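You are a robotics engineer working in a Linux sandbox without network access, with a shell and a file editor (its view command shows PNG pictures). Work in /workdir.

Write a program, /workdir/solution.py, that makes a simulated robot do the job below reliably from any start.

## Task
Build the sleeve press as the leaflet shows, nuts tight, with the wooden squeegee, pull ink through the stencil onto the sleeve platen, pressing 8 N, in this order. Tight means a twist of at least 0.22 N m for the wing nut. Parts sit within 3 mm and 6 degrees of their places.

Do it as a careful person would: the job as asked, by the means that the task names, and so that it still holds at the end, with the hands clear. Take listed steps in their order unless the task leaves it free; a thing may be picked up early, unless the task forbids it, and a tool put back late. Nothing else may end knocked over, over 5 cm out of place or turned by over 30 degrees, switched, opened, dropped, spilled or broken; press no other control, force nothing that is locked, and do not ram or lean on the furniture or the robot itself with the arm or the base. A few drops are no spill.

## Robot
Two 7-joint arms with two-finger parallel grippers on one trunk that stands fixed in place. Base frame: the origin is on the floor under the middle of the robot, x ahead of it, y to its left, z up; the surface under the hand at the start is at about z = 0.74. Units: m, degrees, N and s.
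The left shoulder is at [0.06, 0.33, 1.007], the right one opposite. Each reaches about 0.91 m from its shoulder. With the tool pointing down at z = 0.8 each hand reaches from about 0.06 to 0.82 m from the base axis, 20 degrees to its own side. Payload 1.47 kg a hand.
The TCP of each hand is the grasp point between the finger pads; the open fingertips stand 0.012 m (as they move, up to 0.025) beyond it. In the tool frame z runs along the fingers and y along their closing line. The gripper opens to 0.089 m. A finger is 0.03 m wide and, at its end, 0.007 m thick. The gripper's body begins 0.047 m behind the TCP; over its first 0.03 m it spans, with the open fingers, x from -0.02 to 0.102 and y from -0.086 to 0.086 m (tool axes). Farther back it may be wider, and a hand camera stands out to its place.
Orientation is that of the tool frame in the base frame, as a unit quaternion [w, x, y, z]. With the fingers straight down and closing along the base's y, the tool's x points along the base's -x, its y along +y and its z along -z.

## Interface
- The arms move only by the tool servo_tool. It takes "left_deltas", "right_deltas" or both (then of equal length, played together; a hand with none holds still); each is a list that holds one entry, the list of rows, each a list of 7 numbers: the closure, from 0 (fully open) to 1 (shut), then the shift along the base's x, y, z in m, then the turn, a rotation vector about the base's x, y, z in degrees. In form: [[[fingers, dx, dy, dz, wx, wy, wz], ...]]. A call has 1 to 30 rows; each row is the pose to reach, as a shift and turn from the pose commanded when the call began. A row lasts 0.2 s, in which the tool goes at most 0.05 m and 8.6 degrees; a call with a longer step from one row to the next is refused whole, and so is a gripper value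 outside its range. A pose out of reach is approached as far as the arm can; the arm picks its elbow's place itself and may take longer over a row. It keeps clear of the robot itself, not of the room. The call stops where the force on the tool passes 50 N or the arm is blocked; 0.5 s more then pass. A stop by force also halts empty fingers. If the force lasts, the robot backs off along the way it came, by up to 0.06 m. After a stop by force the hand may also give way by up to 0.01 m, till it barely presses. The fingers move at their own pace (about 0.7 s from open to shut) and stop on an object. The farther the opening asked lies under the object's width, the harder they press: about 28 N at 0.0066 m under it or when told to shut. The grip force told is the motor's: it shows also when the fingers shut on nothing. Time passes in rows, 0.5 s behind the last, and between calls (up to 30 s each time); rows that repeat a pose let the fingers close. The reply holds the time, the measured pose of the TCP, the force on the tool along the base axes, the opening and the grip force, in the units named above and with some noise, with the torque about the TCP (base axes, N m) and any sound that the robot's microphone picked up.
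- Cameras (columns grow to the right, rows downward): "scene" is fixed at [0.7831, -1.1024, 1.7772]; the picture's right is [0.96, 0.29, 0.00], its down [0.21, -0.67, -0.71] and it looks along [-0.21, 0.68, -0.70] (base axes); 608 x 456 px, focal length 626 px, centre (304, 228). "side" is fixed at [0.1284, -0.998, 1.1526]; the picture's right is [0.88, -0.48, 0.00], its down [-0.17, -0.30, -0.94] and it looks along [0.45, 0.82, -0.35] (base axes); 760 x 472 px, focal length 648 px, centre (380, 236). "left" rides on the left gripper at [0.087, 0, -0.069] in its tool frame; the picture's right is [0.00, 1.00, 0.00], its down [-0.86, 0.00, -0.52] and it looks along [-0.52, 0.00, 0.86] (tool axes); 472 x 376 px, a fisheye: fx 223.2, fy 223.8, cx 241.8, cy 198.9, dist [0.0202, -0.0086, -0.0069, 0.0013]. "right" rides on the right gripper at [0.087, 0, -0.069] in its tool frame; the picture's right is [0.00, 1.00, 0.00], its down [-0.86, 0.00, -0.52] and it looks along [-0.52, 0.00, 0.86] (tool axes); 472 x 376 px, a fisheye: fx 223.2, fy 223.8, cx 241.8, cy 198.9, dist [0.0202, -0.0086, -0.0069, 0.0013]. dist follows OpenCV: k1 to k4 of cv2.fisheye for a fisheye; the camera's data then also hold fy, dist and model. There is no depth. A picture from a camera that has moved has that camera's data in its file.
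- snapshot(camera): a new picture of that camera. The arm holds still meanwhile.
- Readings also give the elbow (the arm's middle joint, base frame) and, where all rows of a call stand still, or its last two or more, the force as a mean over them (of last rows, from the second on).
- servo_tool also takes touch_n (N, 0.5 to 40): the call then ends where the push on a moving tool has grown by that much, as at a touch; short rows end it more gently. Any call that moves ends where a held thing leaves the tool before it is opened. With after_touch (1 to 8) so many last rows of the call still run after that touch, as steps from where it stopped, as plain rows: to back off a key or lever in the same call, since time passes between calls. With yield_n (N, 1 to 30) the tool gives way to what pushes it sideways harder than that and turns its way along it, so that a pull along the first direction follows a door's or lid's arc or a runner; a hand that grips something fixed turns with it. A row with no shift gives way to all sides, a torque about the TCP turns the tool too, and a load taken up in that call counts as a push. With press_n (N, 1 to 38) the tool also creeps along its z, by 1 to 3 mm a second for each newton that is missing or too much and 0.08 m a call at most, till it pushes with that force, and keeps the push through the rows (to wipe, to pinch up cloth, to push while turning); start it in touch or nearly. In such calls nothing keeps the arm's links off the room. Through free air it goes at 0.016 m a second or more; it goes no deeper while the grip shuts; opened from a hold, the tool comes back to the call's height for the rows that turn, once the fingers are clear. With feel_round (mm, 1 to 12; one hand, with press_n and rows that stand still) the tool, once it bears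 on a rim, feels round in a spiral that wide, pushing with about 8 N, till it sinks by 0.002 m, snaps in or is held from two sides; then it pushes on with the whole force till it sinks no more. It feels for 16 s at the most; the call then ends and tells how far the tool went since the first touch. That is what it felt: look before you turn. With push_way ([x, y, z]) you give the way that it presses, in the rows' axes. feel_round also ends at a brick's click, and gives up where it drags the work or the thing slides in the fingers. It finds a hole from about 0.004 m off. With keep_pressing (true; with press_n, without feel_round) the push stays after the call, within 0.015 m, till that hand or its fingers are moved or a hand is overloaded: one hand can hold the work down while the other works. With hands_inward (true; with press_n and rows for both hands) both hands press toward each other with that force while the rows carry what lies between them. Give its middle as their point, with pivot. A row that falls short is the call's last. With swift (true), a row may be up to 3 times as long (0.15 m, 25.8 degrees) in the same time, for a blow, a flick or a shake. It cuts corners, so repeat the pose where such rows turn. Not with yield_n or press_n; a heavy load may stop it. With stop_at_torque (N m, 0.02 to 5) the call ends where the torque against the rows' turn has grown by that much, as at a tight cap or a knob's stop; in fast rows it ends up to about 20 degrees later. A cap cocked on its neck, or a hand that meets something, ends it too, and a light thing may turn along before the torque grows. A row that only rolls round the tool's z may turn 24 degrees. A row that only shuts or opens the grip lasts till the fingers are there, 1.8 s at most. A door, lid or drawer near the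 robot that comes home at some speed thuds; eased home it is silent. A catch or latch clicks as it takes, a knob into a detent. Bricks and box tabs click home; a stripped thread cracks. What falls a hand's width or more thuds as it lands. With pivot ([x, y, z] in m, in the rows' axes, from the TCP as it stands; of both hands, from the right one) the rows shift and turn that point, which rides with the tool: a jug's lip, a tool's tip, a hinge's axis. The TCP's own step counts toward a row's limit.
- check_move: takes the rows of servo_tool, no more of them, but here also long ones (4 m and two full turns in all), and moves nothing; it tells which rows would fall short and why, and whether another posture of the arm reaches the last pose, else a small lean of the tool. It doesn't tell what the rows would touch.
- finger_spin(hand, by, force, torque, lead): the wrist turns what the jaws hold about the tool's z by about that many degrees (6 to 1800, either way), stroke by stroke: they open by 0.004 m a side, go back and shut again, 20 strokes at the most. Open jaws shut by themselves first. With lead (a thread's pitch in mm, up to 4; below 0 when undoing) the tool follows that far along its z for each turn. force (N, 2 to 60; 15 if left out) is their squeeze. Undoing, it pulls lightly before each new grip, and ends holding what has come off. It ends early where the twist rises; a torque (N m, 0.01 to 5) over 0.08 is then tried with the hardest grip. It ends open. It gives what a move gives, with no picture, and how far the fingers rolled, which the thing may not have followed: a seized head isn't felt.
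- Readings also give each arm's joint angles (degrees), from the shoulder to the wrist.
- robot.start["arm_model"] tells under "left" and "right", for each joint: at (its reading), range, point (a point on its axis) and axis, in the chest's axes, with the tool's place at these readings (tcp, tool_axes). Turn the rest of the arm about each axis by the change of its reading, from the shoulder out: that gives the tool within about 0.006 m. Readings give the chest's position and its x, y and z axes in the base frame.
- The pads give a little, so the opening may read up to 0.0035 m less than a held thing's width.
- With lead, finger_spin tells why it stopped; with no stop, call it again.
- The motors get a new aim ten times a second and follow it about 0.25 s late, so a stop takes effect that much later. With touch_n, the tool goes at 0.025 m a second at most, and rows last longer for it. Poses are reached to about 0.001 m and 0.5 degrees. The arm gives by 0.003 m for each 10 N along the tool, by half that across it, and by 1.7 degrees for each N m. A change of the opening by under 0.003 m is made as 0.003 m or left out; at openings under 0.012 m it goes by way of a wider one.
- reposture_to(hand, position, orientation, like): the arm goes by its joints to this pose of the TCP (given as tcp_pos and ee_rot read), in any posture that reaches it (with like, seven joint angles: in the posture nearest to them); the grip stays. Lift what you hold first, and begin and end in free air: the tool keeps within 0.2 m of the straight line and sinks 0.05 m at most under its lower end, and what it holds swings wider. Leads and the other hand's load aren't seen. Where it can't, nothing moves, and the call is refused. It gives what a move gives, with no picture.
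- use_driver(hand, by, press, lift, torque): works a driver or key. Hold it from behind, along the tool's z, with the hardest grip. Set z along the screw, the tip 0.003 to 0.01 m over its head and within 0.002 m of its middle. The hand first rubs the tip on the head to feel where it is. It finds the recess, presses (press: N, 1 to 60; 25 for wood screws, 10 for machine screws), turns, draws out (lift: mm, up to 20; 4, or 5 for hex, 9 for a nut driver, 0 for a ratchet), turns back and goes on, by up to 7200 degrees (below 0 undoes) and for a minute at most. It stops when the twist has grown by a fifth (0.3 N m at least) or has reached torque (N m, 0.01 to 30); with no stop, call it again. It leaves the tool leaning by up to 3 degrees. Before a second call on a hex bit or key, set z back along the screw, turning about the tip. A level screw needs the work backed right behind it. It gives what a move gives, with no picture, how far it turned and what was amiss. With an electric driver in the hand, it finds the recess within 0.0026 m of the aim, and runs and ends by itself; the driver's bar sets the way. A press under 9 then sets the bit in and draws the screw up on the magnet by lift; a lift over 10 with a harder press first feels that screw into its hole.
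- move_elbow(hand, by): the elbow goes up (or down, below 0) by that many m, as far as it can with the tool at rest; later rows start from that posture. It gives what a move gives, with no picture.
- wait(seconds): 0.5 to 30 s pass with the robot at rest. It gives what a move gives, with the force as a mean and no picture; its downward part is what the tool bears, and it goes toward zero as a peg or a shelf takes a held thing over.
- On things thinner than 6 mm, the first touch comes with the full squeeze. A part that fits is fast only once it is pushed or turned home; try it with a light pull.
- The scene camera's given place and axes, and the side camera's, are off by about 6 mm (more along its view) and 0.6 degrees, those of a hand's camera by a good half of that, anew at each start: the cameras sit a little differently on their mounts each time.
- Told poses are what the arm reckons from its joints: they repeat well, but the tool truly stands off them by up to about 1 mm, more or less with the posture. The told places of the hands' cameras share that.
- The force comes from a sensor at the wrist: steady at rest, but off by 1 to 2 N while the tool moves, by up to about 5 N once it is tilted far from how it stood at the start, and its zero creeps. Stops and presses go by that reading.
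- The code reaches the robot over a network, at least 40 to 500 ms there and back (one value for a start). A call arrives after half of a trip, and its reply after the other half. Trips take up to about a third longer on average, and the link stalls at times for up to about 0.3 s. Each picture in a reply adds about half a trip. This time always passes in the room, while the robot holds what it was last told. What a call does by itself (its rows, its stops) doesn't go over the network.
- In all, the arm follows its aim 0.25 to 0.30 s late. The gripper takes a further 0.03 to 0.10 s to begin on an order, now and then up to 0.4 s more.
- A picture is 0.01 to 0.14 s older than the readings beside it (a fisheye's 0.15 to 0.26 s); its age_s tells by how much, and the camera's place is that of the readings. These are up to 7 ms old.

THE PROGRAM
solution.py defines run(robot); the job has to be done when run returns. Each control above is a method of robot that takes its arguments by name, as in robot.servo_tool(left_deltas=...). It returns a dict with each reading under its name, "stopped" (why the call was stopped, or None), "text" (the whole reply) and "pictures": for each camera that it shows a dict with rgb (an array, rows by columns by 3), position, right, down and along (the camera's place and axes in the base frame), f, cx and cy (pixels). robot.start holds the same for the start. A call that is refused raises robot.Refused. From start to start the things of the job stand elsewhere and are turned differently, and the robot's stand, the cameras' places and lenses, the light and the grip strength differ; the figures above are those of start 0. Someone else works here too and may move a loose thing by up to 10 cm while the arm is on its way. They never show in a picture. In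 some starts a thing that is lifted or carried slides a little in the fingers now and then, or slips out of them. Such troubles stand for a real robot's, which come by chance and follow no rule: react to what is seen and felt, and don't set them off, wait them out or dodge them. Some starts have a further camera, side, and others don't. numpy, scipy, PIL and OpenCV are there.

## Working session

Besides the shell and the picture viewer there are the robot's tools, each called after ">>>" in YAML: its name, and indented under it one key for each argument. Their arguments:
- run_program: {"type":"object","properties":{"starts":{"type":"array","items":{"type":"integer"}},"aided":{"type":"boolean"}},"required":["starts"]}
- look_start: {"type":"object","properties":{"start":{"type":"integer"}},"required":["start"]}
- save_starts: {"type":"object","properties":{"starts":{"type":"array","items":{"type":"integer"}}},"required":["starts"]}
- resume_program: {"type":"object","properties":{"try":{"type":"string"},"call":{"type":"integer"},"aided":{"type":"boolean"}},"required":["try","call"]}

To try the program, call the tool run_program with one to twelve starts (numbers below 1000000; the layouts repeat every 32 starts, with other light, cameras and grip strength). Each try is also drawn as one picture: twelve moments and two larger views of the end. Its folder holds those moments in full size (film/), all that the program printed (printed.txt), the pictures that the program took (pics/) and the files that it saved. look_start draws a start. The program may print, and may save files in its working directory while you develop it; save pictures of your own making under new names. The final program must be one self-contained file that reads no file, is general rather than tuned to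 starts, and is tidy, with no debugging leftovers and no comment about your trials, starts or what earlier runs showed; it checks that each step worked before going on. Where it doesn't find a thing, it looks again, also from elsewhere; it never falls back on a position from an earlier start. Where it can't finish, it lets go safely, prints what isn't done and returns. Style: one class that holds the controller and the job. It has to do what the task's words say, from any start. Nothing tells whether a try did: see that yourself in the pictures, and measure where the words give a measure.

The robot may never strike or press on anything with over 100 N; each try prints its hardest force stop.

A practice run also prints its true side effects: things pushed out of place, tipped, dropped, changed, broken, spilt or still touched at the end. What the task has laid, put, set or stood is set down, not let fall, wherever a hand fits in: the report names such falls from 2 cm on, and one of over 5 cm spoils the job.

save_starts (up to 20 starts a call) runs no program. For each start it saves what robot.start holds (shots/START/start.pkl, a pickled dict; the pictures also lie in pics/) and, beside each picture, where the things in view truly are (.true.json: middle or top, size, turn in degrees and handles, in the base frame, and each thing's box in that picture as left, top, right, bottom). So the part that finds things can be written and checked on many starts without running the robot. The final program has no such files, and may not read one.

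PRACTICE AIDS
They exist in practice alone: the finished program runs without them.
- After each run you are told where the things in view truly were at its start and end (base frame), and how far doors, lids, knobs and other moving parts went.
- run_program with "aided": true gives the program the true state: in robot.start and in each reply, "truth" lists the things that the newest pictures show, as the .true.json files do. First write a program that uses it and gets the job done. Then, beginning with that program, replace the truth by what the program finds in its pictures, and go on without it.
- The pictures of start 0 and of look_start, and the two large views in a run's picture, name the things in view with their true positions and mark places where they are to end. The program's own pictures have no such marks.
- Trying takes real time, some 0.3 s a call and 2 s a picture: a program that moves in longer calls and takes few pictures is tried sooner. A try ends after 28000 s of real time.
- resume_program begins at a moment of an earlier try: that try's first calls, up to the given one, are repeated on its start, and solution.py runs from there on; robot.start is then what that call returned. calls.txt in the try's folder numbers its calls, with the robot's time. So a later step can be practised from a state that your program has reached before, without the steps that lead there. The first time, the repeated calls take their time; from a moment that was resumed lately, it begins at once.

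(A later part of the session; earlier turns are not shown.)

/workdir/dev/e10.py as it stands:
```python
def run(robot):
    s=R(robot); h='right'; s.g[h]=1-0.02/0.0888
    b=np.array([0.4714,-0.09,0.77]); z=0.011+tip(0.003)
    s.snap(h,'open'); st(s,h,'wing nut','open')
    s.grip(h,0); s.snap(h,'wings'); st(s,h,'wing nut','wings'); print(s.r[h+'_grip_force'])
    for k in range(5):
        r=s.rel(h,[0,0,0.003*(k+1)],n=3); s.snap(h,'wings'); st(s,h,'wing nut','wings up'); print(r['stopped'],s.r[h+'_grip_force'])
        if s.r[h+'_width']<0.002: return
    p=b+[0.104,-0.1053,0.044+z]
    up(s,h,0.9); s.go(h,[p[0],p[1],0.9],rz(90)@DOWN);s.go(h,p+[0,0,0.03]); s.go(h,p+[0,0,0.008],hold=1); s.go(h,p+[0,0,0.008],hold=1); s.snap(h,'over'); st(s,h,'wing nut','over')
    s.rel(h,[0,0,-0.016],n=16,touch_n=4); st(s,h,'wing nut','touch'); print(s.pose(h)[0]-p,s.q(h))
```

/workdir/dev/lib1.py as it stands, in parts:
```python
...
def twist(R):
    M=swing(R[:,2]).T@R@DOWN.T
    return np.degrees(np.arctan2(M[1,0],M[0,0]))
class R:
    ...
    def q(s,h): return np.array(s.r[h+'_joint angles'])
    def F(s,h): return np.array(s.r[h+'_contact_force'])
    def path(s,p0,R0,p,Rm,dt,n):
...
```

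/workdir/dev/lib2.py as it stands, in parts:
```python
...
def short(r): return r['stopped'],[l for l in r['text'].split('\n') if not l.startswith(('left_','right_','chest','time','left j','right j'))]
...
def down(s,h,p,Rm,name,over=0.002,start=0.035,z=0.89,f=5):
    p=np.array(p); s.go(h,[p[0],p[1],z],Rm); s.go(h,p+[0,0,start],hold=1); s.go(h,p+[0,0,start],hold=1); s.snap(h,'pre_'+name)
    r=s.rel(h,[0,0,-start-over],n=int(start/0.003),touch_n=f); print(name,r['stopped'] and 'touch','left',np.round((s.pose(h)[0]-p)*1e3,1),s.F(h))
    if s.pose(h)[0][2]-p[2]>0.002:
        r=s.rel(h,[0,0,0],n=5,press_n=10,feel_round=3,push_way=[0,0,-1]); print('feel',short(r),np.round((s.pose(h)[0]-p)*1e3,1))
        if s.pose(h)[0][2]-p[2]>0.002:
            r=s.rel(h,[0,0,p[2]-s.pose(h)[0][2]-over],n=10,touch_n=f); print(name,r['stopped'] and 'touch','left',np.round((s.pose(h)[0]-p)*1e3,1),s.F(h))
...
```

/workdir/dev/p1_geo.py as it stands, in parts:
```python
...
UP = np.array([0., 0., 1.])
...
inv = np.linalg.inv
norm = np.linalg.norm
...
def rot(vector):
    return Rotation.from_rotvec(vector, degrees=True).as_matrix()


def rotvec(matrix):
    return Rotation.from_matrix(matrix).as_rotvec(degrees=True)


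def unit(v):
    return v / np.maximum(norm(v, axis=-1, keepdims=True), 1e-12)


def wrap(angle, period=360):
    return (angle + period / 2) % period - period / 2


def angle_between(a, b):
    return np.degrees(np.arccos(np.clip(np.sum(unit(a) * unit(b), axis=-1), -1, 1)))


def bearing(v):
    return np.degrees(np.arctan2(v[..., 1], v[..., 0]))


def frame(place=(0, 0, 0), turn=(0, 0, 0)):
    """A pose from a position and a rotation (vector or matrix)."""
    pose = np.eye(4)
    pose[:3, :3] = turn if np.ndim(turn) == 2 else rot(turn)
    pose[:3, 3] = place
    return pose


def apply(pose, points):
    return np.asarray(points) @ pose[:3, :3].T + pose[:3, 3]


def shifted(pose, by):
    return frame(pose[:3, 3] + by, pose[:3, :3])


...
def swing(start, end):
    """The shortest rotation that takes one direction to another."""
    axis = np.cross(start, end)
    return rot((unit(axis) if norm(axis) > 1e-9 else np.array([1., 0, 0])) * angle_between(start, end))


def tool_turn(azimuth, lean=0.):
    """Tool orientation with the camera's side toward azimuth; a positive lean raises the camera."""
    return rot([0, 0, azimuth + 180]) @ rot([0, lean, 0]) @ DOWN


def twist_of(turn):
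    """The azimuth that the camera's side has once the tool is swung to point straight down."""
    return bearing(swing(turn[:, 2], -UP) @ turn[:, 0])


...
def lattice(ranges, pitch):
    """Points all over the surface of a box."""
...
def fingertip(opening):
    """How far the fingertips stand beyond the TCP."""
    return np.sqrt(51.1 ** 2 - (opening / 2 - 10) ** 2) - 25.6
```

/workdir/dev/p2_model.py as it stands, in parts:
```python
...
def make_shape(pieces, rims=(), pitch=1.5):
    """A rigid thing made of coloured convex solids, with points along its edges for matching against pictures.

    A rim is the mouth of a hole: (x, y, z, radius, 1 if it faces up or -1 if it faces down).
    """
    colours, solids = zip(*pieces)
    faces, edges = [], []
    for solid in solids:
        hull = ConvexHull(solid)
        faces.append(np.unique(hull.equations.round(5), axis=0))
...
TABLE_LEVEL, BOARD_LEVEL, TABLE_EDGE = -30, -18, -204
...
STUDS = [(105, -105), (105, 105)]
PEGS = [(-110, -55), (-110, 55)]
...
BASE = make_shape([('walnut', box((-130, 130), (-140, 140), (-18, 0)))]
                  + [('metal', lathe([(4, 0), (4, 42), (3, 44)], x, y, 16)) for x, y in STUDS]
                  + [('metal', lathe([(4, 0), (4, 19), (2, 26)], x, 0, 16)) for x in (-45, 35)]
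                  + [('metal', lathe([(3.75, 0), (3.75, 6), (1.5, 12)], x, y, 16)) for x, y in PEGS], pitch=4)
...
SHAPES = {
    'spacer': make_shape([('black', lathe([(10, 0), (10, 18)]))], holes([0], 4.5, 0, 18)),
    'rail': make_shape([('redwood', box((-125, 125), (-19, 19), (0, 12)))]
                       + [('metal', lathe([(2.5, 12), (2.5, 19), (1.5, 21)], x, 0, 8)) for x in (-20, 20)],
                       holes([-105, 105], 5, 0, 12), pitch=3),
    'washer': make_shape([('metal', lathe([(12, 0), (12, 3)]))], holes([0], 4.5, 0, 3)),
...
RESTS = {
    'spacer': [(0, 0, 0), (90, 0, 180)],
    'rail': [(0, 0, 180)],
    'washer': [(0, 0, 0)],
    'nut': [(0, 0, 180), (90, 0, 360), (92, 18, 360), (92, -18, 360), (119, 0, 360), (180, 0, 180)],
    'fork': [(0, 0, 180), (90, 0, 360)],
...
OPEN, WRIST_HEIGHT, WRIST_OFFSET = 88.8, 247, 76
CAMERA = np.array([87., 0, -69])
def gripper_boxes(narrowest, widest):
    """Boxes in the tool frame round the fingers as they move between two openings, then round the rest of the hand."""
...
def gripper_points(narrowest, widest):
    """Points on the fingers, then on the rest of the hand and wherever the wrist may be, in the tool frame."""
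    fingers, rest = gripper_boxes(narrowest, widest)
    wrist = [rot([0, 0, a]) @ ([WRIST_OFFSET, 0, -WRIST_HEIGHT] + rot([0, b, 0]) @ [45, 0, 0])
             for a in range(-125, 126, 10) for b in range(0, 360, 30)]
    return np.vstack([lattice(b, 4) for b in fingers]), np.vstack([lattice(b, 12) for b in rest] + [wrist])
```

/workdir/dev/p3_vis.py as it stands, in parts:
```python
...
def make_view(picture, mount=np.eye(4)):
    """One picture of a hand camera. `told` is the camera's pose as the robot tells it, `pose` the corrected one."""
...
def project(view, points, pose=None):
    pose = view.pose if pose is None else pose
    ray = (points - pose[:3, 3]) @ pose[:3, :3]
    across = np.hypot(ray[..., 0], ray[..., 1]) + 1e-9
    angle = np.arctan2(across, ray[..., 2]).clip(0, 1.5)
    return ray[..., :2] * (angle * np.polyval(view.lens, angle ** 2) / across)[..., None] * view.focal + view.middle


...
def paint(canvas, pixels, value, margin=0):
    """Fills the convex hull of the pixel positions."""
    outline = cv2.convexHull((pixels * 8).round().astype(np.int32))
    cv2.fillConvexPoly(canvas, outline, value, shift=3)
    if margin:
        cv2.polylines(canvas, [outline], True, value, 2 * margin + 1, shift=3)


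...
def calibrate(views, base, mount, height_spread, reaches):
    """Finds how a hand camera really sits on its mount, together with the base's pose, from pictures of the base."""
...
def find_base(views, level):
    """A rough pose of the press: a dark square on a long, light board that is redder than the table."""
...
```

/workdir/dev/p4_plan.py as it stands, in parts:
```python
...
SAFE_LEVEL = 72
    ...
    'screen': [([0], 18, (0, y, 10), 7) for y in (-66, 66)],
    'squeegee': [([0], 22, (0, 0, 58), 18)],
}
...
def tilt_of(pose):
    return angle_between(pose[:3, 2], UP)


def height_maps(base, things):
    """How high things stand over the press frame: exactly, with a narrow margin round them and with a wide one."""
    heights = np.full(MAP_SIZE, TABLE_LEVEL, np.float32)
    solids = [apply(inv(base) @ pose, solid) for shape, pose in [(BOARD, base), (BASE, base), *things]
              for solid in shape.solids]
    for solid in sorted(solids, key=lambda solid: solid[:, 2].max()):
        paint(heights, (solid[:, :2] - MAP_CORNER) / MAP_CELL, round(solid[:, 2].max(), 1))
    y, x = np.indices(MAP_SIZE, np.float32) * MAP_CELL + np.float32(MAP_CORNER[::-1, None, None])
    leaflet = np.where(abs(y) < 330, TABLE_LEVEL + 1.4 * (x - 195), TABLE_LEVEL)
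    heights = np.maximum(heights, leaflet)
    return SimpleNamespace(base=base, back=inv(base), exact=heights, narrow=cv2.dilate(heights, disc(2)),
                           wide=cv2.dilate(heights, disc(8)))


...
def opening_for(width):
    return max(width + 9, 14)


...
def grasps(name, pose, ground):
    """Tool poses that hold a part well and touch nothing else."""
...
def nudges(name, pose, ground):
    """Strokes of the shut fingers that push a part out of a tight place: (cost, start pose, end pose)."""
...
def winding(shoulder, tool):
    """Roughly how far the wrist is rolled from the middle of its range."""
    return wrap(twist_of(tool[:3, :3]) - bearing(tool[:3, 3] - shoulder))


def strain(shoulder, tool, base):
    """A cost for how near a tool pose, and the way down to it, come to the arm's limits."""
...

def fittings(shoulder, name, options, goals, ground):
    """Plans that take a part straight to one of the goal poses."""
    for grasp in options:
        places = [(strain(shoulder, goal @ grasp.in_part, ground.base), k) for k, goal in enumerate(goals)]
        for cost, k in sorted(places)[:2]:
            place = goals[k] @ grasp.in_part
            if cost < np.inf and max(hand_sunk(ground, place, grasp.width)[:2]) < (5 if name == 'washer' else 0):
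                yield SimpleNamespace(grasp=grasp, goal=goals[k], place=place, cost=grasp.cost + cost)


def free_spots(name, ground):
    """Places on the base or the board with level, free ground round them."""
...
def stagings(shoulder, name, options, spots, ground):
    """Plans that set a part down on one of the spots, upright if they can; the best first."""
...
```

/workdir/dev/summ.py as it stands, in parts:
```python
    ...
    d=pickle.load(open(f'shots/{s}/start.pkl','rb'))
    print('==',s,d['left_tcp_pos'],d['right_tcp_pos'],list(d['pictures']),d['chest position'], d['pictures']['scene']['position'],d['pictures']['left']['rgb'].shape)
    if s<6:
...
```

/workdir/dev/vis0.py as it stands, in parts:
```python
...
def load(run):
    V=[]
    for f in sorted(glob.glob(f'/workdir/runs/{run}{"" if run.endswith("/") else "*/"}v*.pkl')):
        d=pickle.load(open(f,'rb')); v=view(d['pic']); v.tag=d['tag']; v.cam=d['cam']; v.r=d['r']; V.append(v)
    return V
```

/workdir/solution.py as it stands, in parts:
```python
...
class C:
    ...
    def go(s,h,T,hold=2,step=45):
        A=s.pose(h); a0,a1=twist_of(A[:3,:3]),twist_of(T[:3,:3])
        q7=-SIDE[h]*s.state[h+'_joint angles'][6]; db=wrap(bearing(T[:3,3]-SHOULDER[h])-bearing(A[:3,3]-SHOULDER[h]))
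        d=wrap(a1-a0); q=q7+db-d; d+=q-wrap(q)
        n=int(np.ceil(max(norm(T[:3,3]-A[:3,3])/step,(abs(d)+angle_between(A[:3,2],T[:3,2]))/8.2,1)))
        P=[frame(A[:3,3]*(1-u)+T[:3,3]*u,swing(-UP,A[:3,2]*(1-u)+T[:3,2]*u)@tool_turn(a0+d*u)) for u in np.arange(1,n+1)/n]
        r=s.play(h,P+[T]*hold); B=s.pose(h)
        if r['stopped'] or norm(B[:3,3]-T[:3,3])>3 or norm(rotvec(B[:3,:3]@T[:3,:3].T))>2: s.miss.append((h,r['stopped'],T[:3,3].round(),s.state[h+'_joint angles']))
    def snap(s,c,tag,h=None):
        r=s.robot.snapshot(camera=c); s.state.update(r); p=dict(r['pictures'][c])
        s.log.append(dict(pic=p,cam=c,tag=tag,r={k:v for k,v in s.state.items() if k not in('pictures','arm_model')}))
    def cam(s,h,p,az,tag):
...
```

```bash
cd /workdir/dev; cat > p5_job.py <<'E'


# ---------------------------------------------------------------- the job

SIDE = {'left': 1, 'right': -1}
STIFFNESS = 6.7
PRINT_FORCE, STROKE_START, STROKE_END = 8, 64, -74
TIGHT_TORQUE, NUT_SEAT = 0.38, 33
SEARCH = [np.zeros(3)] + [rot([0, 0, a + first]) @ [radius, 0, 0] for radius, first in ((1.7, 0), (3, 30), (3.6, 0))
                          for a in (0, 180, 60, 240, 120, 300)]

# The leaflet's steps: the part, its places in the press frame, its turns there, how far over its place it meets the
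# tip of its post and how far over it it may come to rest.
LEAFLET = [
    ('spacer', [(x, y, 0) for x, y in STUDS], range(0, 360, 30), 44, 2.5),
    ('rail', [(105, 0, 18)], (90, 270), 26, 3),
    ('washer', [(x, y, 30) for x, y in STUDS], range(0, 360, 30), 14, 3.5),
    ('nut', [(x, y, 40) for x, y in STUDS], range(0, 360, 30), 4, 1.5),
    ('fork', [(105, 0, 30)], (90, 270), 9, 6.5),
    ('riser', [(-5, 0, 0)], (0, 180), 26, 2.5),
    ('platen', [(-5, 0, 17)], (0, 180), 9, 2.5),
    ('pad', [(x, y, 0) for x, y in PEGS], range(0, 360, 30), 12, 9),
    ('screen', [(-5, 0, 30)], (0,), 13, 3),
]
# How many of each part there are, in the order in which they are easiest to make out.
STOCK = dict(screen=1, rail=1, platen=1, squeegee=1, riser=1, pad=2, fork=1, spacer=2, washer=2, nut=2)
# How to press a part home from above: (the fingers' opening, the height of their tips, turns of the closing line).
CLICKS = {'fork': (31, 23, (90, 270)), 'pad': (12, 30, range(0, 360, 30))}


class PressBuilder:
    """Controls the robot and does the job. A step that doesn't work out raises RuntimeError and is tried afresh."""

    def __init__(self, robot):
        self.robot = robot
        self.state = dict(robot.start)
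        chest = frame(np.array(self.state['chest position']) * 1000, np.transpose(self.state['chest axes']))
        self.shoulder = {hand: apply(chest, np.array(self.state['arm_model'][hand]['point'][0]) * 1000)
                         for hand in SIDE}
        self.opening = dict.fromkeys(SIDE, OPEN)
        self.mount = dict.fromkeys(SIDE, np.eye(4))
        self.hand = 'right'
        self.base = None
        self.parts = []
        self.load = None
        self.random = np.random.default_rng(0)

    # ------------------------------------------------------------ readings of the working hand

    def reading(self, name):
        return np.array(self.state[f'{self.hand}_{name}'], float)

    def tool(self):
        return frame(self.reading('tcp_pos') * 1000, Rotation.from_quat(np.roll(self.reading('ee_rot'), -1)).as_matrix())

    def roll(self):
        """How far the wrist is rolled from the middle of its range, counted like a twist."""
        return SIDE[self.hand] * self.reading('joint angles')[6]

    def holds(self, width):
        return width - 5 < self.reading('width') * 1000 < width + 2.5 and self.reading('width') > 0.0012

    # ------------------------------------------------------------ motion

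    def rows(self, poses):
        start = self.tool()
        return [[1 - self.opening[self.hand] / OPEN, *(pose[:3, 3] - start[:3, 3]) / 1000,
                 *rotvec(pose[:3, :3] @ start[:3, :3].T)] for pose in poses]

    def follow(self, poses, shift=45, turn=8.2, **options):
        """Moves through the poses. Returns True if a stop that the options ask for cut it short."""
        for _ in range(12):
            poses = spaced([self.tool(), *poses], shift, turn)
            self.state.update(self.robot.servo_tool(**{f'{self.hand}_deltas': [self.rows(poses[:30])]}, **options))
            stopped, poses = self.state['stopped'], poses[30:]
            if stopped and 'asked' not in stopped:
                raise RuntimeError(stopped)
            if stopped or not poses:
                return bool(stopped)
        raise RuntimeError('the arm makes no headway')

    def step(self, by, **options):
        return self.follow([shifted(self.tool(), by)], **options)

    def spin(self, by, pace, **options):
        """Rolls the tool about its own axis; positive is anticlockwise from above."""
        start = self.tool()
        return self.follow([start @ frame(turn=-UP * by * k / 4) for k in range(1, 5)], turn=pace, **options)

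    def grip(self, opening):
        self.opening[self.hand] = max(opening, 0)
        self.follow([self.tool()] * 2)

    def headroom(self, tool):
        """How far a tool pose has to rise for the hand and its load to pass over everything."""
        points = np.vstack(gripper_points(20, 20) + ((self.load.points,) if self.load else ()))
        if self.base is None:
            return 0
        x, y, z = apply(inv(self.base) @ tool, points).T
        return max(0, np.max(np.maximum(SAFE_LEVEL, leaflet_level(x + 25, abs(y) - 25)) - z))

    def hover(self, tool):
        return shifted(tool, UP * self.headroom(tool))

    def rise(self):
        start = self.tool()
        height = self.headroom(start)
        if height > 3:
            self.follow([shifted(start, UP * min(h, height)) for h in (3, 8, 16, 30, height)])

    def travel(self, target, settle=0):
        """Goes up and across to above a pose."""
        self.rise()
        path = [self.hover(pose) for pose in route(self.shoulder[self.hand], self.tool(), self.roll(), target)]
        self.follow(path + path[-1:] * settle)

    def descend(self, target, gentle=6, touch=3):
        """Goes straight down to a pose, slowly at last, unless it touches something. Returns the height left."""
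        def left():
            return self.tool()[2, 3] - target[2, 3]

        for level, shift, force in ((gentle, 45, touch + 2), (0, 1.01, touch)):
            if left() > level + 0.2 and self.follow([shifted(target, UP * level)], shift, touch_n=force):
                if left() > level + 3:
                    break
        return left()

    def go_over(self, target):
        """Comes to rest exactly above a pose."""
        self.travel(target)
        above = self.hover(target)
        if norm(self.tool()[:3, 3] - above[:3, 3]) > 6 or norm(rotvec(self.tool()[:3, :3] @ above[:3, :3].T)) > 3:
            raise RuntimeError('the hand does not get there')

    def reaches(self, *targets):
        """Asks the robot whether the hand gets down to each of the poses in turn."""
        poses, roll, start = [], self.roll(), self.tool()
        for target in targets:
            path = route(self.shoulder[self.hand], start, roll, target)
            poses += [self.hover(pose) for pose in path[::-6][::-1]] + [target, self.hover(target)]
            start, roll = target, winding(self.shoulder[self.hand], target)
        try:
            return 'short' not in self.robot.check_move(**{f'{self.hand}_deltas': [self.rows(poses[:30])]})['text']
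        except self.robot.Refused:
            return False

    def park(self):
        side = SIDE[self.hand]
        self.travel(frame(self.shoulder[self.hand] + [270, side * 140, 75], tool_turn(side * 45)))

    def use(self, hand):
        if hand != self.hand:
            self.park()
            self.hand = hand

    # ------------------------------------------------------------ looking

    def look(self):
        """A view from the working hand, without its own fingers and their load."""
        reply = self.robot.snapshot(camera=self.hand)
        self.state.update(reply)
        view, tool = make_view(reply['pictures'][self.hand], self.mount[self.hand]), self.tool()
        fingers, rest = gripper_boxes(*[self.reading('width') * 1000] * 2)
        for points in [lattice(ranges, 12) for ranges in fingers + rest[:5]] + ([self.load.points] if self.load else []):
            paint(view.usable, project(view, apply(tool, points)), 0, 4)
        return view

    def look_from(self, tool):
        self.travel(tool, settle=2)
        return self.look()

    def look_down(self, camera, azimuth):
        """A view with the camera at a place, or as near to it as the arm gets."""
        turn = tool_turn(azimuth)
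        return self.look_from(frame(within_reach(self.shoulder[self.hand], camera - turn @ CAMERA), turn))

    def sight(self, tool):
        """Two views from either side of the way down to a pose."""
        above = self.hover(tool)
        return [self.look_from(shifted(above, tool[:3, 1] * [1, 1, 0] * side)) for side in (35, -35)]

    def things(self, without=None):
        return [(SHAPES[part.name], part.pose) for part in self.parts if part is not without and part.pose is not None]

    def sight_base(self, views, without=None):
        """Updates the base's pose, which a push may have changed."""
        base, support = refine(BASE, self.base, views, (3, 3, 0.01, 0.01, 0.01, 1), (5, 4, 3, 2), self.things(without))
        if support > 0.3:
            for part in self.parts:
                if part.fitted:
                    part.pose = base @ inv(self.base) @ part.pose
            self.base = base

    def side_views(self, offset=0):
        side = SIDE[self.hand]
        return [self.look_down(apply(self.base, [offset, side * y, 230]), side * 90) for y in (480, 330, 180)]

    def touch_base(self):
        """Feels the height of the base's top."""
        self.opening[self.hand] = 0
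        for place in ((-20, 75), (20, 60), (-60, 90)):
            spot = apply(self.base, [place[0], SIDE[self.hand] * place[1], fingertip(0) - 8])
            target = frame(spot, tool_turn(bearing(spot - self.shoulder[self.hand])))
            self.go_over(target)
            if 1 < self.descend(target, 15, 2) < 15:
                level = self.tool()[2, 3] - fingertip(0)
                self.rise()
                self.opening[self.hand] = OPEN
                return level
        raise RuntimeError('the base is not where it seemed to be')

    def get_bearings(self):
        """Finds the press, calibrates both hand cameras on it and finds the parts."""
        views = []
        for self.hand, side in SIDE.items():
            views.append(self.look_down(self.shoulder[self.hand] + [410, -30 * side, 95], 90 * side))
            self.park()
        self.base, views = find_base(views, 770), []
        for hand in ('right', 'left'):
            self.use(hand)
            own = self.side_views()
            middle = within_reach(self.shoulder[hand], apply(self.base, [0, 0, 130]), 610)
            self.travel(frame(middle, self.tool()[:3, :3]))
            for roll in SIDE[hand] * np.array([135, 45, -45, -135]):
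                self.spin(roll - self.roll(), 23)
                self.follow([self.tool()] * 2)
                own.append(self.look())
            mount, self.base, _ = calibrate(own, find_base(own[3:], self.base[2, 3]), np.eye(4), 3,
                                            (14, 12, 10, 8, 5, 4, 3, 2))
            self.base[2, 3] = self.touch_base()
            self.mount[hand], self.base, support = calibrate(own, self.base, mount, 0.01, (4, 3, 2, 2))
            if support < 0.4:
                raise RuntimeError('the press is not made out')
            views += own
        self.parts = [SimpleNamespace(name=name, pose=None, fitted=False, sure=False)
                      for name, count in STOCK.items() for _ in range(count)]
        self.take_stock(views)

    def take_stock(self, views):
        """Finds all loose parts in views of the whole work place."""
        for part in self.parts:
            part.pose = part.pose if part.fitted else None
        for name in STOCK:
            loose = [part for part in self.parts if part.name == name and not part.fitted]
            fits = locate(name, views, self.base, self.things()) if loose else []
            for part, fit in zip(loose, fits):
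                if fit.agreement > 0.45:
                    part.pose, part.sure = fit.pose, fit.merit > 1.2 and tilt_of(fit.pose) < 1

    def survey(self):
        """Looks over the whole work place again, from other places than before."""
        views, offset = [], self.random.uniform(-90, 40)
        for hand in sorted(SIDE, key=lambda hand: hand != self.hand):
            self.use(hand)
            self.opening[hand] = OPEN
            views += self.side_views(offset) + [self.look_down(apply(self.base, [offset, 0, 230]), SIDE[hand] * -45)]
        self.take_stock(views)

    def inspect(self, part):
        """Takes a close look for a part round the place where it was last known."""
        shape = SHAPES[part.name]
        centre = apply(part.pose, shape.centre)
        self.use(min(SIDE, key=lambda hand: norm(centre - self.shoulder[hand]) - 40 * (hand == self.hand)))
        self.opening[self.hand] = OPEN
        azimuth = bearing(centre - self.shoulder[self.hand]) + self.random.uniform(-20, 20)
        over = np.append(centre[:2], self.base[2, 3] + 150 + 0.6 * shape.radius)
        views = [self.look_down(over + rot([0, 0, azimuth]) @ [x, y, 0], azimuth)
                 for x, y in ((0, 60), (65 + 0.3 * shape.radius, 0), (0, -60))]
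        fits = [fit for fit in locate(part.name, views, self.base, self.things(part), centre, 130) if fit.merit > 1]
        if not fits:
            part.pose = None
            raise RuntimeError('it is not where it was')
        fit = max(fits, key=lambda fit: fit.merit - norm(fit.centre - centre) / 500)
        part.pose, part.sure = fit.pose, norm(fit.centre - centre) < 45

    def find(self, name):
        """A loose part of this name, with its pose freshly known."""
        def loose():
            return [part for part in self.parts if part.name == name and not part.fitted and part.pose is not None]

        if not loose():
            self.survey()
        if not loose():
            raise RuntimeError('it is not to be seen')
        part = min(loose(), key=lambda part: tilt_of(part.pose) // 35 * 1000 + norm(part.pose[:3, 3] - self.tool()[:3, 3]))
        for _ in range(2):
            if not part.sure:
                self.inspect(part)
        return part

    # ------------------------------------------------------------ handling

    def plan(self, part, goals, whim):
        """The best way within reach to bring a part to a goal or, failing that, to a better place to start from."""
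        ground = height_maps(self.base, self.things(part))
        options = list(grasps(part.name, part.pose, ground))
        fitter = min(SIDE, key=lambda hand: min(norm(goal[:3, 3] - self.shoulder[hand]) for goal in goals))
        spots = [spot for spot in free_spots(part.name, ground) if norm((spot - part.pose[:3, 3])[:2]) > 25
                 and 260 < norm((spot - self.shoulder[fitter])[:2]) < 660]
        spots.sort(key=lambda spot: 2 * norm(spot - part.pose[:3, 3]) + norm(spot - goals[0][:3, 3])
                   + 60 * whim * self.random.random())
        plans = []
        for hand, shoulder in self.shoulder.items():
            own = [SimpleNamespace(**{**vars(grasp), 'hand': hand, 'cost': grasp.cost + whim * self.random.random()
                                      + strain(shoulder, grasp.tool, self.base) + 0.3 * (hand != self.hand)})
                   for grasp in options]
            own = sorted((grasp for grasp in own if grasp.cost < np.inf), key=lambda grasp: grasp.cost)
            if tilt_of(part.pose) < 35:
                plans += sorted(fittings(shoulder, part.name, own[:150], goals, ground), key=lambda plan: plan.cost)[:8]
            plans += islice(stagings(shoulder, part.name, own, spots, ground), 8)
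        for plan in sorted(plans, key=lambda plan: plan.cost + 8 * (plan.goal is None)):
            self.use(plan.grasp.hand)
            if self.reaches(plan.grasp.tool, plan.place):
                return plan
        self.nudge(part, ground)
        raise RuntimeError('it had to be pushed free first')

    def nudge(self, part, ground):
        """Pushes a part that the fingers can't get round to where they can."""
        part.sure = False
        self.use(min(SIDE, key=lambda hand: norm(part.pose[:3, 3] - self.shoulder[hand])))
        self.opening[self.hand] = 0
        for _, start, end in sorted(nudges(part.name, part.pose, ground), key=lambda stroke: stroke[0])[:8]:
            start, end = (easiest(self.shoulder[self.hand], pose, self.base) for pose in (start, end))
            if self.reaches(start):
                self.go_over(start)
                if self.descend(start) < 1:
                    self.step(end[:3, 3] - start[:3, 3], shift=4, touch_n=8)
                return

    def pick(self, part, grasp):
        shape = SHAPES[part.name]
        part.sure = False
        self.opening[self.hand] = OPEN
        views, others = self.sight(grasp.tool), [(BASE, self.base), *self.things(part)]
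        pose, support = refine(shape, part.pose, views, (2, 2, 0.1, 0.1, 0.1, 4), others=others)
        change = apply(pose, shape.centre) - apply(part.pose, shape.centre)
        if support < 0.3 or norm(change) > 3.5:
            raise RuntimeError('it is not where it was')
        if RESTS[part.name][0][2] == 0 and tilt_of(pose) < 35:
            pose = shifted(part.pose, change)
        part.pose, target = pose, pose @ grasp.in_part
        self.opening[self.hand] = opening_for(grasp.width)
        self.go_over(target)
        left = self.descend(shifted(target, UP * -3), 9) - 3 if grasp.grounded else self.descend(target)
        if left > 1.5:
            raise RuntimeError('something is in the way of the fingers')
        if grasp.grounded:
            self.step(UP * (0.1 + max(0, fingertip(grasp.width) - fingertip(self.opening[self.hand]))))
        self.grip(grasp.width - 10)
        if not self.holds(grasp.width):
            raise RuntimeError('the grip missed')
        self.load = SimpleNamespace(part=part, grasp=grasp, origin=self.tool(),
                                    points=apply(inv(grasp.in_part), shape.points))
        self.rise()
        if not self.holds(grasp.width):
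            raise RuntimeError('it slipped out of the fingers')

    def release(self):
        part, grasp = self.load.part, self.load.grasp
        part.pose, self.load = self.tool() @ inv(grasp.in_part), None
        self.grip(opening_for(grasp.width))

    def set_down(self, place):
        self.go_over(place)
        if self.descend(shifted(place, UP * -5), 10) > 11:
            raise RuntimeError('something is in the way')
        self.release()
        self.rise()

    def recover(self):
        """After a setback: puts back what the hand still holds and gets the hand clear."""
        try:
            if self.load and self.holds(self.load.grasp.width):
                self.travel(self.load.origin)
                self.descend(shifted(self.load.origin, UP * -3), 9)
        except (RuntimeError, self.robot.Refused) as setback:
            print(f'while putting back: {setback}')
        if self.load:
            self.release()
        elif self.reading('grip_force') > 5 and self.reading('width') > 0.0012:
            self.grip(min(self.reading('width') * 1000 + 10, OPEN))
        self.rise()

    def bring(self, name, goals, finish):
        """Takes a loose part to above one of the goals, which are poses in the press frame, and has it finished."""
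        setbacks = 0
        for _ in range(16):
            try:
                part = self.find(name)
                plan = self.plan(part, [self.base @ goal for goal in goals], min(setbacks, 3))
                self.pick(part, plan.grasp)
                if plan.goal is None:
                    self.set_down(plan.place)
                    continue
                goal = inv(self.base) @ plan.goal
                self.sight_base(self.sight(plan.place), part)
                finish(part, self.base @ goal @ plan.grasp.in_part)
                return goal
            except (RuntimeError, self.robot.Refused) as setback:
                print(f'{name}: {setback}')
                setbacks += 1
                self.recover()
        raise RuntimeError(f'the {name} does not get into its place')

    # ------------------------------------------------------------ the steps

    def sink(self, level, gentle, free):
        """Goes on down to a height while it makes headway, giving way to what pushes the hand sideways."""
        for _ in range(5):
            start = self.tool()
            self.descend(shifted(start, UP * (level - start[2, 3])), gentle)
            push = (self.reading('contact_force') - free) * [1, 1, 0]
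            if norm(push) > 2:
                self.step(push / STIFFNESS)
            if self.tool()[2, 3] < level + 0.5 or start[2, 3] - self.tool()[2, 3] < 0.4:
                break
        return self.tool()[2, 3]

    def insert(self, place, entry, rest):
        """Lowers the held part over its posts, feeling for their tips if it doesn't go on at once."""
        seat, tips = place[2, 3], place[2, 3] + entry
        self.go_over(place)
        if self.descend(shifted(place, UP * (entry + 3)), 2) > 1:
            raise RuntimeError('something is in the way')
        free = self.reading('contact_force')
        for offset in SEARCH:
            self.follow([shifted(place, UP * (entry + 2.5) + offset)])
            if self.sink(tips - 6, 9, free) < tips - 2.7:
                break
            self.step(UP * (tips + 2.5 - self.tool()[2, 3]))
        else:
            raise RuntimeError('it does not go on')
        if self.sink(seat - 2.5, 8, free) > seat + rest or not self.holds(self.load.grasp.width):
            raise RuntimeError('it does not go down')

    def click(self, part, top):
        """Presses a part home from above until it clicks."""
        self.opening[self.hand], height, turns = CLICKS[part.name]
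        height += fingertip(self.opening[self.hand])
        options = [top @ frame(UP * height, tool_turn(turn, lean)) for turn in turns for lean in (0, 7, -7)]
        target = min(options, key=lambda tool: strain(self.shoulder[self.hand], tool, self.base) + tilt_of(tool) / -4)
        self.go_over(target)
        free = self.reading('contact_force')
        self.descend(shifted(target, UP * -2), 14)
        clicked = False
        for _ in range(30):
            push = self.reading('contact_force') - free
            if clicked or push[2] > 41:
                break
            self.step([*push[:2] / STIFFNESS, -1.5 if push[2] < 35 else -0.8])
            clicked = 'snap' in self.state['text'] or 'click' in self.state['text']
        self.step(UP * (self.reading('contact_force') - free)[2] / 2.5)
        if not clicked and self.descend(shifted(target, UP * -2), 14) > 3.3:
            raise RuntimeError('it does not click home')

    def screw_down(self, part):
        """Runs a wing nut down its stud, half a turn at a time between the open fingers, and tightens it."""
        seat = self.base[2, 3] + NUT_SEAT + 10
        middle = twist_of(self.tool()[:3, :3]) - self.roll()
        self.grip(9)
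        turn = self.tool()[:3, :3]
        self.follow([frame(apply(part.pose, UP * 16) - turn[:, 2] * (fingertip(9) - 4), turn)])
        for _ in range(22):
            self.descend(shifted(self.tool(), UP * -5), 5)
            above = apply(self.tool(), UP * fingertip(9))[2] - seat
            self.step(UP * 1.5)
            free = self.reading('moment')[2]
            ahead = wrap(middle - 95 - twist_of(self.tool()[:3, :3]) + 90) - 90
            if ahead < 0 and self.spin(ahead, 20 if above > 3.5 else 5, stop_at_torque=0.15) and above < 3.5:
                break
            self.grip(47)
            self.spin(191 if self.roll() < -45 else 11, 23)
            self.grip(9)
        else:
            raise RuntimeError('the nut does not run down')
        for _ in range(30):
            if self.reading('moment')[2] - free > TIGHT_TORQUE:
                break
            self.spin(-2, 5)
        else:
            raise RuntimeError('the nut does not get tight')
        self.spin(8, 5)
        self.grip(20)
        part.pose = frame([*part.pose[:2, 3], seat - 10], UP * (twist_of(self.tool()[:3, :3]) - 3))

    def fit(self, name, places, turns, entry, rest):
        """One step of the leaflet."""
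        def finish(part, place):
            goal = place @ inv(self.load.grasp.in_part)
            self.insert(place, entry, rest)
            self.release()
            if name == 'nut':
                self.screw_down(part)
            else:
                if name in CLICKS:
                    self.click(part, shifted(goal, (part.pose - goal)[:3, 3] * [1, 1, 0]))
                part.pose = goal
            self.rise()
            part.fitted = True

        places = list(places)
        while places:
            done = self.bring(name, [frame(place, UP * turn) for place in places for turn in turns], finish)
            places.remove(min(places, key=lambda place: norm(place - done[:3, 3])))

    def pull(self, part, place):
        """Pulls the held squeegee over the stencil and stands it back where it was."""
        self.go_over(place)
        free = self.reading('contact_force')
        if abs(self.descend(shifted(place, UP * -5), 9, 2) - 5) > 4:
            raise RuntimeError('the blade does not meet the stencil')
        options = dict(press_n=PRINT_FORCE, push_way=[0, 0, -1])
        self.follow([self.tool()] * 10, keep_pressing=True, **options)
        self.step(self.base[:3, 0] * (STROKE_END - STROKE_START), shift=5, **options)
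        print(f"stroke pulled at {(self.reading('contact_force') - free)[2]:.1f} N")
        self.rise()
        self.set_down(self.load.origin)

    def work(self):
        steps = [('finding the press', self.get_bearings, ())]
        steps += [(f'fitting the {step[0]}', self.fit, step) for step in LEAFLET]
        steps += [('printing', self.bring, ('squeegee', [frame((STROKE_START, 0, 30), UP * turn) for turn in (90, 270)],
                                            self.pull))]
        try:
            while steps:
                _, action, arguments = steps[0]
                action(*arguments)
                steps.pop(0)
        except (RuntimeError, self.robot.Refused) as setback:
            print(f'Gave up: {setback}. Not done: {", ".join(step[0] for step in steps)}.')
        self.park()


def run(robot):
    PressBuilder(robot).work()
E
python - <<'E'
s=open('/workdir/dev/p4_plan.py').read()
s=s.replace("""    leaflet = np.where(abs(y) < 330, TABLE_LEVEL + 1.4 * (x - 195), TABLE_LEVEL)
    heights = np.maximum(heights, leaflet)
""","""    heights = np.maximum(heights, leaflet_level(x, abs(y)))
""")
s=s.replace('''def height_maps(base, things):''','''def leaflet_level(x, aside):
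    """A ramp over the place behind the press where the leaflet stands."""
    return np.where(aside < 330, np.minimum(TABLE_LEVEL + 1.4 * (x - 195), 260), TABLE_LEVEL)


def height_maps(base, things):''')
s=s.replace('''def fittings(''','''def easiest(shoulder, tool, base):
    """The tool pose, or the one half a turn from it, whichever suits the arm better."""
    return min(tool, tool @ frame(turn=UP * 180), key=lambda pose: strain(shoulder, pose, base))


def within_reach(shoulder, place, farthest=680):
    """The nearest place at the same height that the hand reaches pointing straight down."""
    out = (place - shoulder) * [1, 1, 0]
    return place + unit(out) * (np.clip(norm(out), 235, farthest) - norm(out))


def route(shoulder, start, roll, end):
    """Poses from start to end that keep away from the shoulder and turn the way that the wrist's range allows."""
    places = start[:3, 3], end[:3, 3]
    first = roll + wrap(winding(shoulder, start) - roll)
    turn = winding(shoulder, end) - first
    whole = abs(turn + wrap(bearing(places[1] - shoulder) - bearing(places[0] - shoulder)))
    count = int(max(norm(places[1] - places[0]) / 42, (whole + angle_between(start[:3, 2], end[:3, 2])) / 7.8)) + 1
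    nearest = min(260, *(norm((place - shoulder)[:2]) for place in places))
    poses = []
    for share in np.arange(1, count + 1) / count:
        place = places[0] + share * (places[1] - places[0])
        out = (place - shoulder) * [1, 1, 0]
        axis = start[:3, 2] + share * (end[:3, 2] - start[:3, 2])
        poses.append(frame(place + unit(out) * max(0, nearest - norm(out)),
                           swing(-UP, axis) @ tool_turn(bearing(out) + first + share * turn)))
    return poses


def spaced(poses, shift, turn):
    """The poses after the first, with more filled in so that no step is longer than the given shift and turn."""
    filled = []
    for a, b in zip(poses, poses[1:]):
        move, spin = b[:3, 3] - a[:3, 3], rotvec(b[:3, :3] @ a[:3, :3].T)
        count = int(max(norm(move) / shift, norm(spin) / turn)) + 1
        filled += [frame(a[:3, 3] + move * k / count, rot(spin * k / count) @ a[:3, :3]) for k in range(1, count + 1)]
    return filled


def fittings(''')
open('/workdir/dev/p4_plan.py','w').write(s)
E
cat > dbg.py <<'E'


# ---- development wrapper (not part of the final program)
import pickle as _pickle, time as _time, traceback as _tb, resource as _res
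_LOG = open('log.pkl', 'wb'); _TR = open('trace.txt', 'w'); _S = SimpleNamespace(n=0, pics=0, depth=0, job=None, truth=[])
def _note(*a):
    print('%6.1f #%d %s' % (_S.job.state['time'] if _S.job else 0, _S.n, ' ' * _S.depth), *a, file=_TR, flush=True)
class _Robot:
    def __init__(s, r): s._r = r; s.start = r.start; s.Refused = r.Refused
    def __getattr__(s, m):
        def call(**k):
            _S.n += 1
            try: r = getattr(s._r, m)(**k)
            except s._r.Refused as e: _note('REFUSED', m, str(e)[:200]); raise
            if m == 'snapshot': _S.pics += 1; _S.truth = r.get('truth') or []
            if m == 'check_move' and 'short' in r['text']: _note('check', r['text'][:150])
            _pickle.dump(dict(n=_S.n, m=m, k=k, pic=_S.pics, r={a: b for a, b in r.items() if a != 'pictures'}), _LOG); _LOG.flush()
            return r
        return call
def _fmt(x):
    j = _S.job
    if isinstance(x, np.ndarray) and x.shape == (4, 4):
        p = x if j.base is None else inv(j.base) @ x
        return '<%.1f %.1f %.1f|%.0f>' % (*p[:3, 3], min(tilt_of(p), 180 - tilt_of(p)))
    if isinstance(x, SimpleNamespace):
        if hasattr(x, 'name'): return x.name + (_fmt(x.pose) + ' t%.0f' % tilt_of(x.pose) if x.pose is not None else '?')
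        if hasattr(x, 'place'): return 'plan(%s %s>%s c%.1f)' % (_fmt(x.grasp), 'fit' if x.goal is not None else 'stage', _fmt(x.place), x.cost)
        if hasattr(x, 'in_part'): return 'grasp(%s w%d l%d g%d)' % (x.hand, x.width, x.lean, x.grounded)
        return 'ns'
    if isinstance(x, (float, np.floating)): return '%.1f' % x
    if isinstance(x, (list, tuple, range)): return '[%d]' % len(x)
    return '' if callable(x) else str(x)
def _trace(name, quiet=False):
    f = getattr(PressBuilder, name)
    def g(self, *a, **k):
        if not quiet: _note(name, *map(_fmt, a))
        _S.depth += 1; t = _time.process_time()
        try: r = f(self, *a, **k)
        except Exception as e:
            _S.depth -= 1; _note('!!', name, str(e)[:120]); raise
        _S.depth -= 1
        if quiet or name in ('plan', 'find', 'inspect', 'click'):
            _note('=', name, *(map(_fmt, a) if quiet or name == 'inspect' else ()), '->', _fmt(r), 'F', self.reading('contact_force'), 'M%.2f' % self.reading('moment')[2], 'w%.1f' % (self.reading('width') * 1e3), _fmt(self.tool()) if quiet else 'cpu%.1f' % (_time.process_time() - t))
        _pickle.dump(dict(n=_S.n, m='after', k=name, pic=_S.pics, base=self.base, mount=dict(self.mount), hand=self.hand, parts=[dict(vars(p)) for p in self.parts], load=self.load and (self.load.part.name, self.load.grasp.in_part)), _LOG)
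        return r
    setattr(PressBuilder, name, g)
for _n in 'get_bearings survey inspect find plan nudge pick set_down recover insert click screw_down pull take_stock confirm'.split():
    if hasattr(PressBuilder, _n): _trace(_n)
for _n in 'descend grip spin touch_base sight_base'.split(): _trace(_n, True)
_refine = refine
def refine(shape, pose, views, *a, **k):
    import sys
    r = _refine(shape, pose, views, *a, **k); who = sys._getframe(1).f_code.co_name
    if who != 'locate':
        c = apply(r[0], shape.centre); t = min(_S.truth, key=lambda t: norm(np.array(t['centre']) * 1e3 - c), default=None)
        _note('refine', who, 'moved', (c - apply(pose, shape.centre)).round(1), 'turn', rotvec(r[0][:3, :3] @ pose[:3, :3].T).round(1), 'sup %.2f' % r[1], t and ('vs %s %s t%s' % (t['name'], (c - np.array(t['centre']) * 1e3).round(1), t.get('tilt'))))
    return r
_locate = locate
def locate(name, *a, **k):
    r = _locate(name, *a, **k)
    _note('locate', name, ['%s %.2f+%.2f' % (_fmt(f.pose), f.agreement, f.support) for f in r[:3]])
    return r
def run(robot):
    _S.job = PressBuilder(_Robot(robot))
    try: _S.job.work()
    except Exception: _note(_tb.format_exc()); print(_tb.format_exc()[-600:])
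    print('t=%.0f calls=%d pics=%d cpu=%.0f mem=%d' % (_S.job.state['time'], _S.n, _S.pics, _time.process_time(), _res.getrusage(0).ru_maxrss / 1e3))
E
cat > build.sh <<'E'
cd /workdir/dev; cat p1_geo.py p2_model.py p3_vis.py p4_plan.py p5_job.py > ../solution.py
[ "$1" = dbg ] && cat dbg.py >> ../solution.py
python -m py_compile ../solution.py && wc -l ../solution.py
E
bash build.sh dbg; python -c "import pyflakes"
```

```text
1500 ../solution.py
Traceback (most recent call last):
  File "<string>", line 1, in <module>
    import pyflakes
ModuleNotFoundError: No module named 'pyflakes'
```

>>> run_program:
  starts: [0]
  aided: true

```text
start 0: the program ran to its end; ended at 1272 s after 745 calls; force stops 0; side effects: none; picture: runs/024_start0/film.png
truly, at the start (base frame, m): rail spacer middle [0.388, -0.295, 0.761], turned 10.0 degrees; rail washer middle [0.581, -0.455, 0.762], turned -90.0 degrees; rail spacer middle [0.38, -0.399, 0.761], turned -22.0 degrees; rail washer middle [0.581, -0.511, 0.762], turned -90.0 degrees; register rail middle [0.745, -0.399, 0.759], turned -22.0 degrees; platen riser middle [0.521, -0.387, 0.761], turned -90.0 degrees; sleeve platen middle [0.521, -0.298, 0.758], turned -90.0 degrees; sleeve screen middle [0.565, 0.265, 0.769], turned -90.0 degrees; wing nut middle [0.529, -0.522, 0.76], turned -140.0 degrees; screen pad middle [0.355, -0.048, 0.767], turned 102.0 degrees; wing nut middle [0.387, -0.482, 0.76], turned 144.0 degrees; screen pad middle [0.372, 0.152, 0.767], turned -39.0 degrees; register fork middle [0.381, 0.296, 0.76], turned -54.0 degrees; wooden squeegee middle [0.477, 0.139, 0.789], turned 23.0 degrees; press base middle [0.521, -0.09, 0.783], turned -90.0 degrees; press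 board middle [0.521, -0.09, 0.755], turned -90.0 degrees
truly, at the end (base frame, m): rail spacer middle [0.625, -0.194, 0.779], turned 21.0 degrees; rail washer middle [0.581, -0.455, 0.762], turned -90.0 degrees; rail spacer middle [0.624, 0.016, 0.779], turned -24.0 degrees; rail washer middle [0.581, -0.511, 0.762], turned -90.0 degrees; register rail middle [0.754, -0.402, 0.758], turned -40.0 degrees; platen riser middle [0.521, -0.387, 0.761], turned -90.0 degrees; sleeve platen middle [0.521, -0.298, 0.758], turned -90.0 degrees; sleeve screen middle [0.565, 0.265, 0.769], turned -90.0 degrees; wing nut middle [0.531, -0.52, 0.76], turned -140.0 degrees; screen pad middle [0.356, -0.045, 0.767], turned 66.0 degrees; wing nut middle [0.388, -0.483, 0.76], turned 144.0 degrees; screen pad middle [0.372, 0.153, 0.767], turned 41.0 degrees; register fork middle [0.38, 0.296, 0.76], turned -54.0 degrees; wooden squeegee middle [0.427, 0.162, 0.782], turned 93.0 degrees
rail: it does not go down
rail: it does not go down
rail: it does not go down
rail: it does not go down
rail: it does not go down
rail: it does not go down
rail: it does not go down
rail: something is in the way
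rail: something is in the way
rail: it does not go down
rail: it does not go down
rail: something is in the way
rail: it does not go down
rail: something is in the way
rail: something is in the way
rail: something is in the way
Gave up: the rail does not get into its place. Not done: fitting the rail, fitting the washer, fitting the nut, fitting the fork, fitting the riser, fitting the platen, fitting the pad, fitting the screen, printing.
t=1272 calls=745 pics=136 cpu=40 mem=270
```

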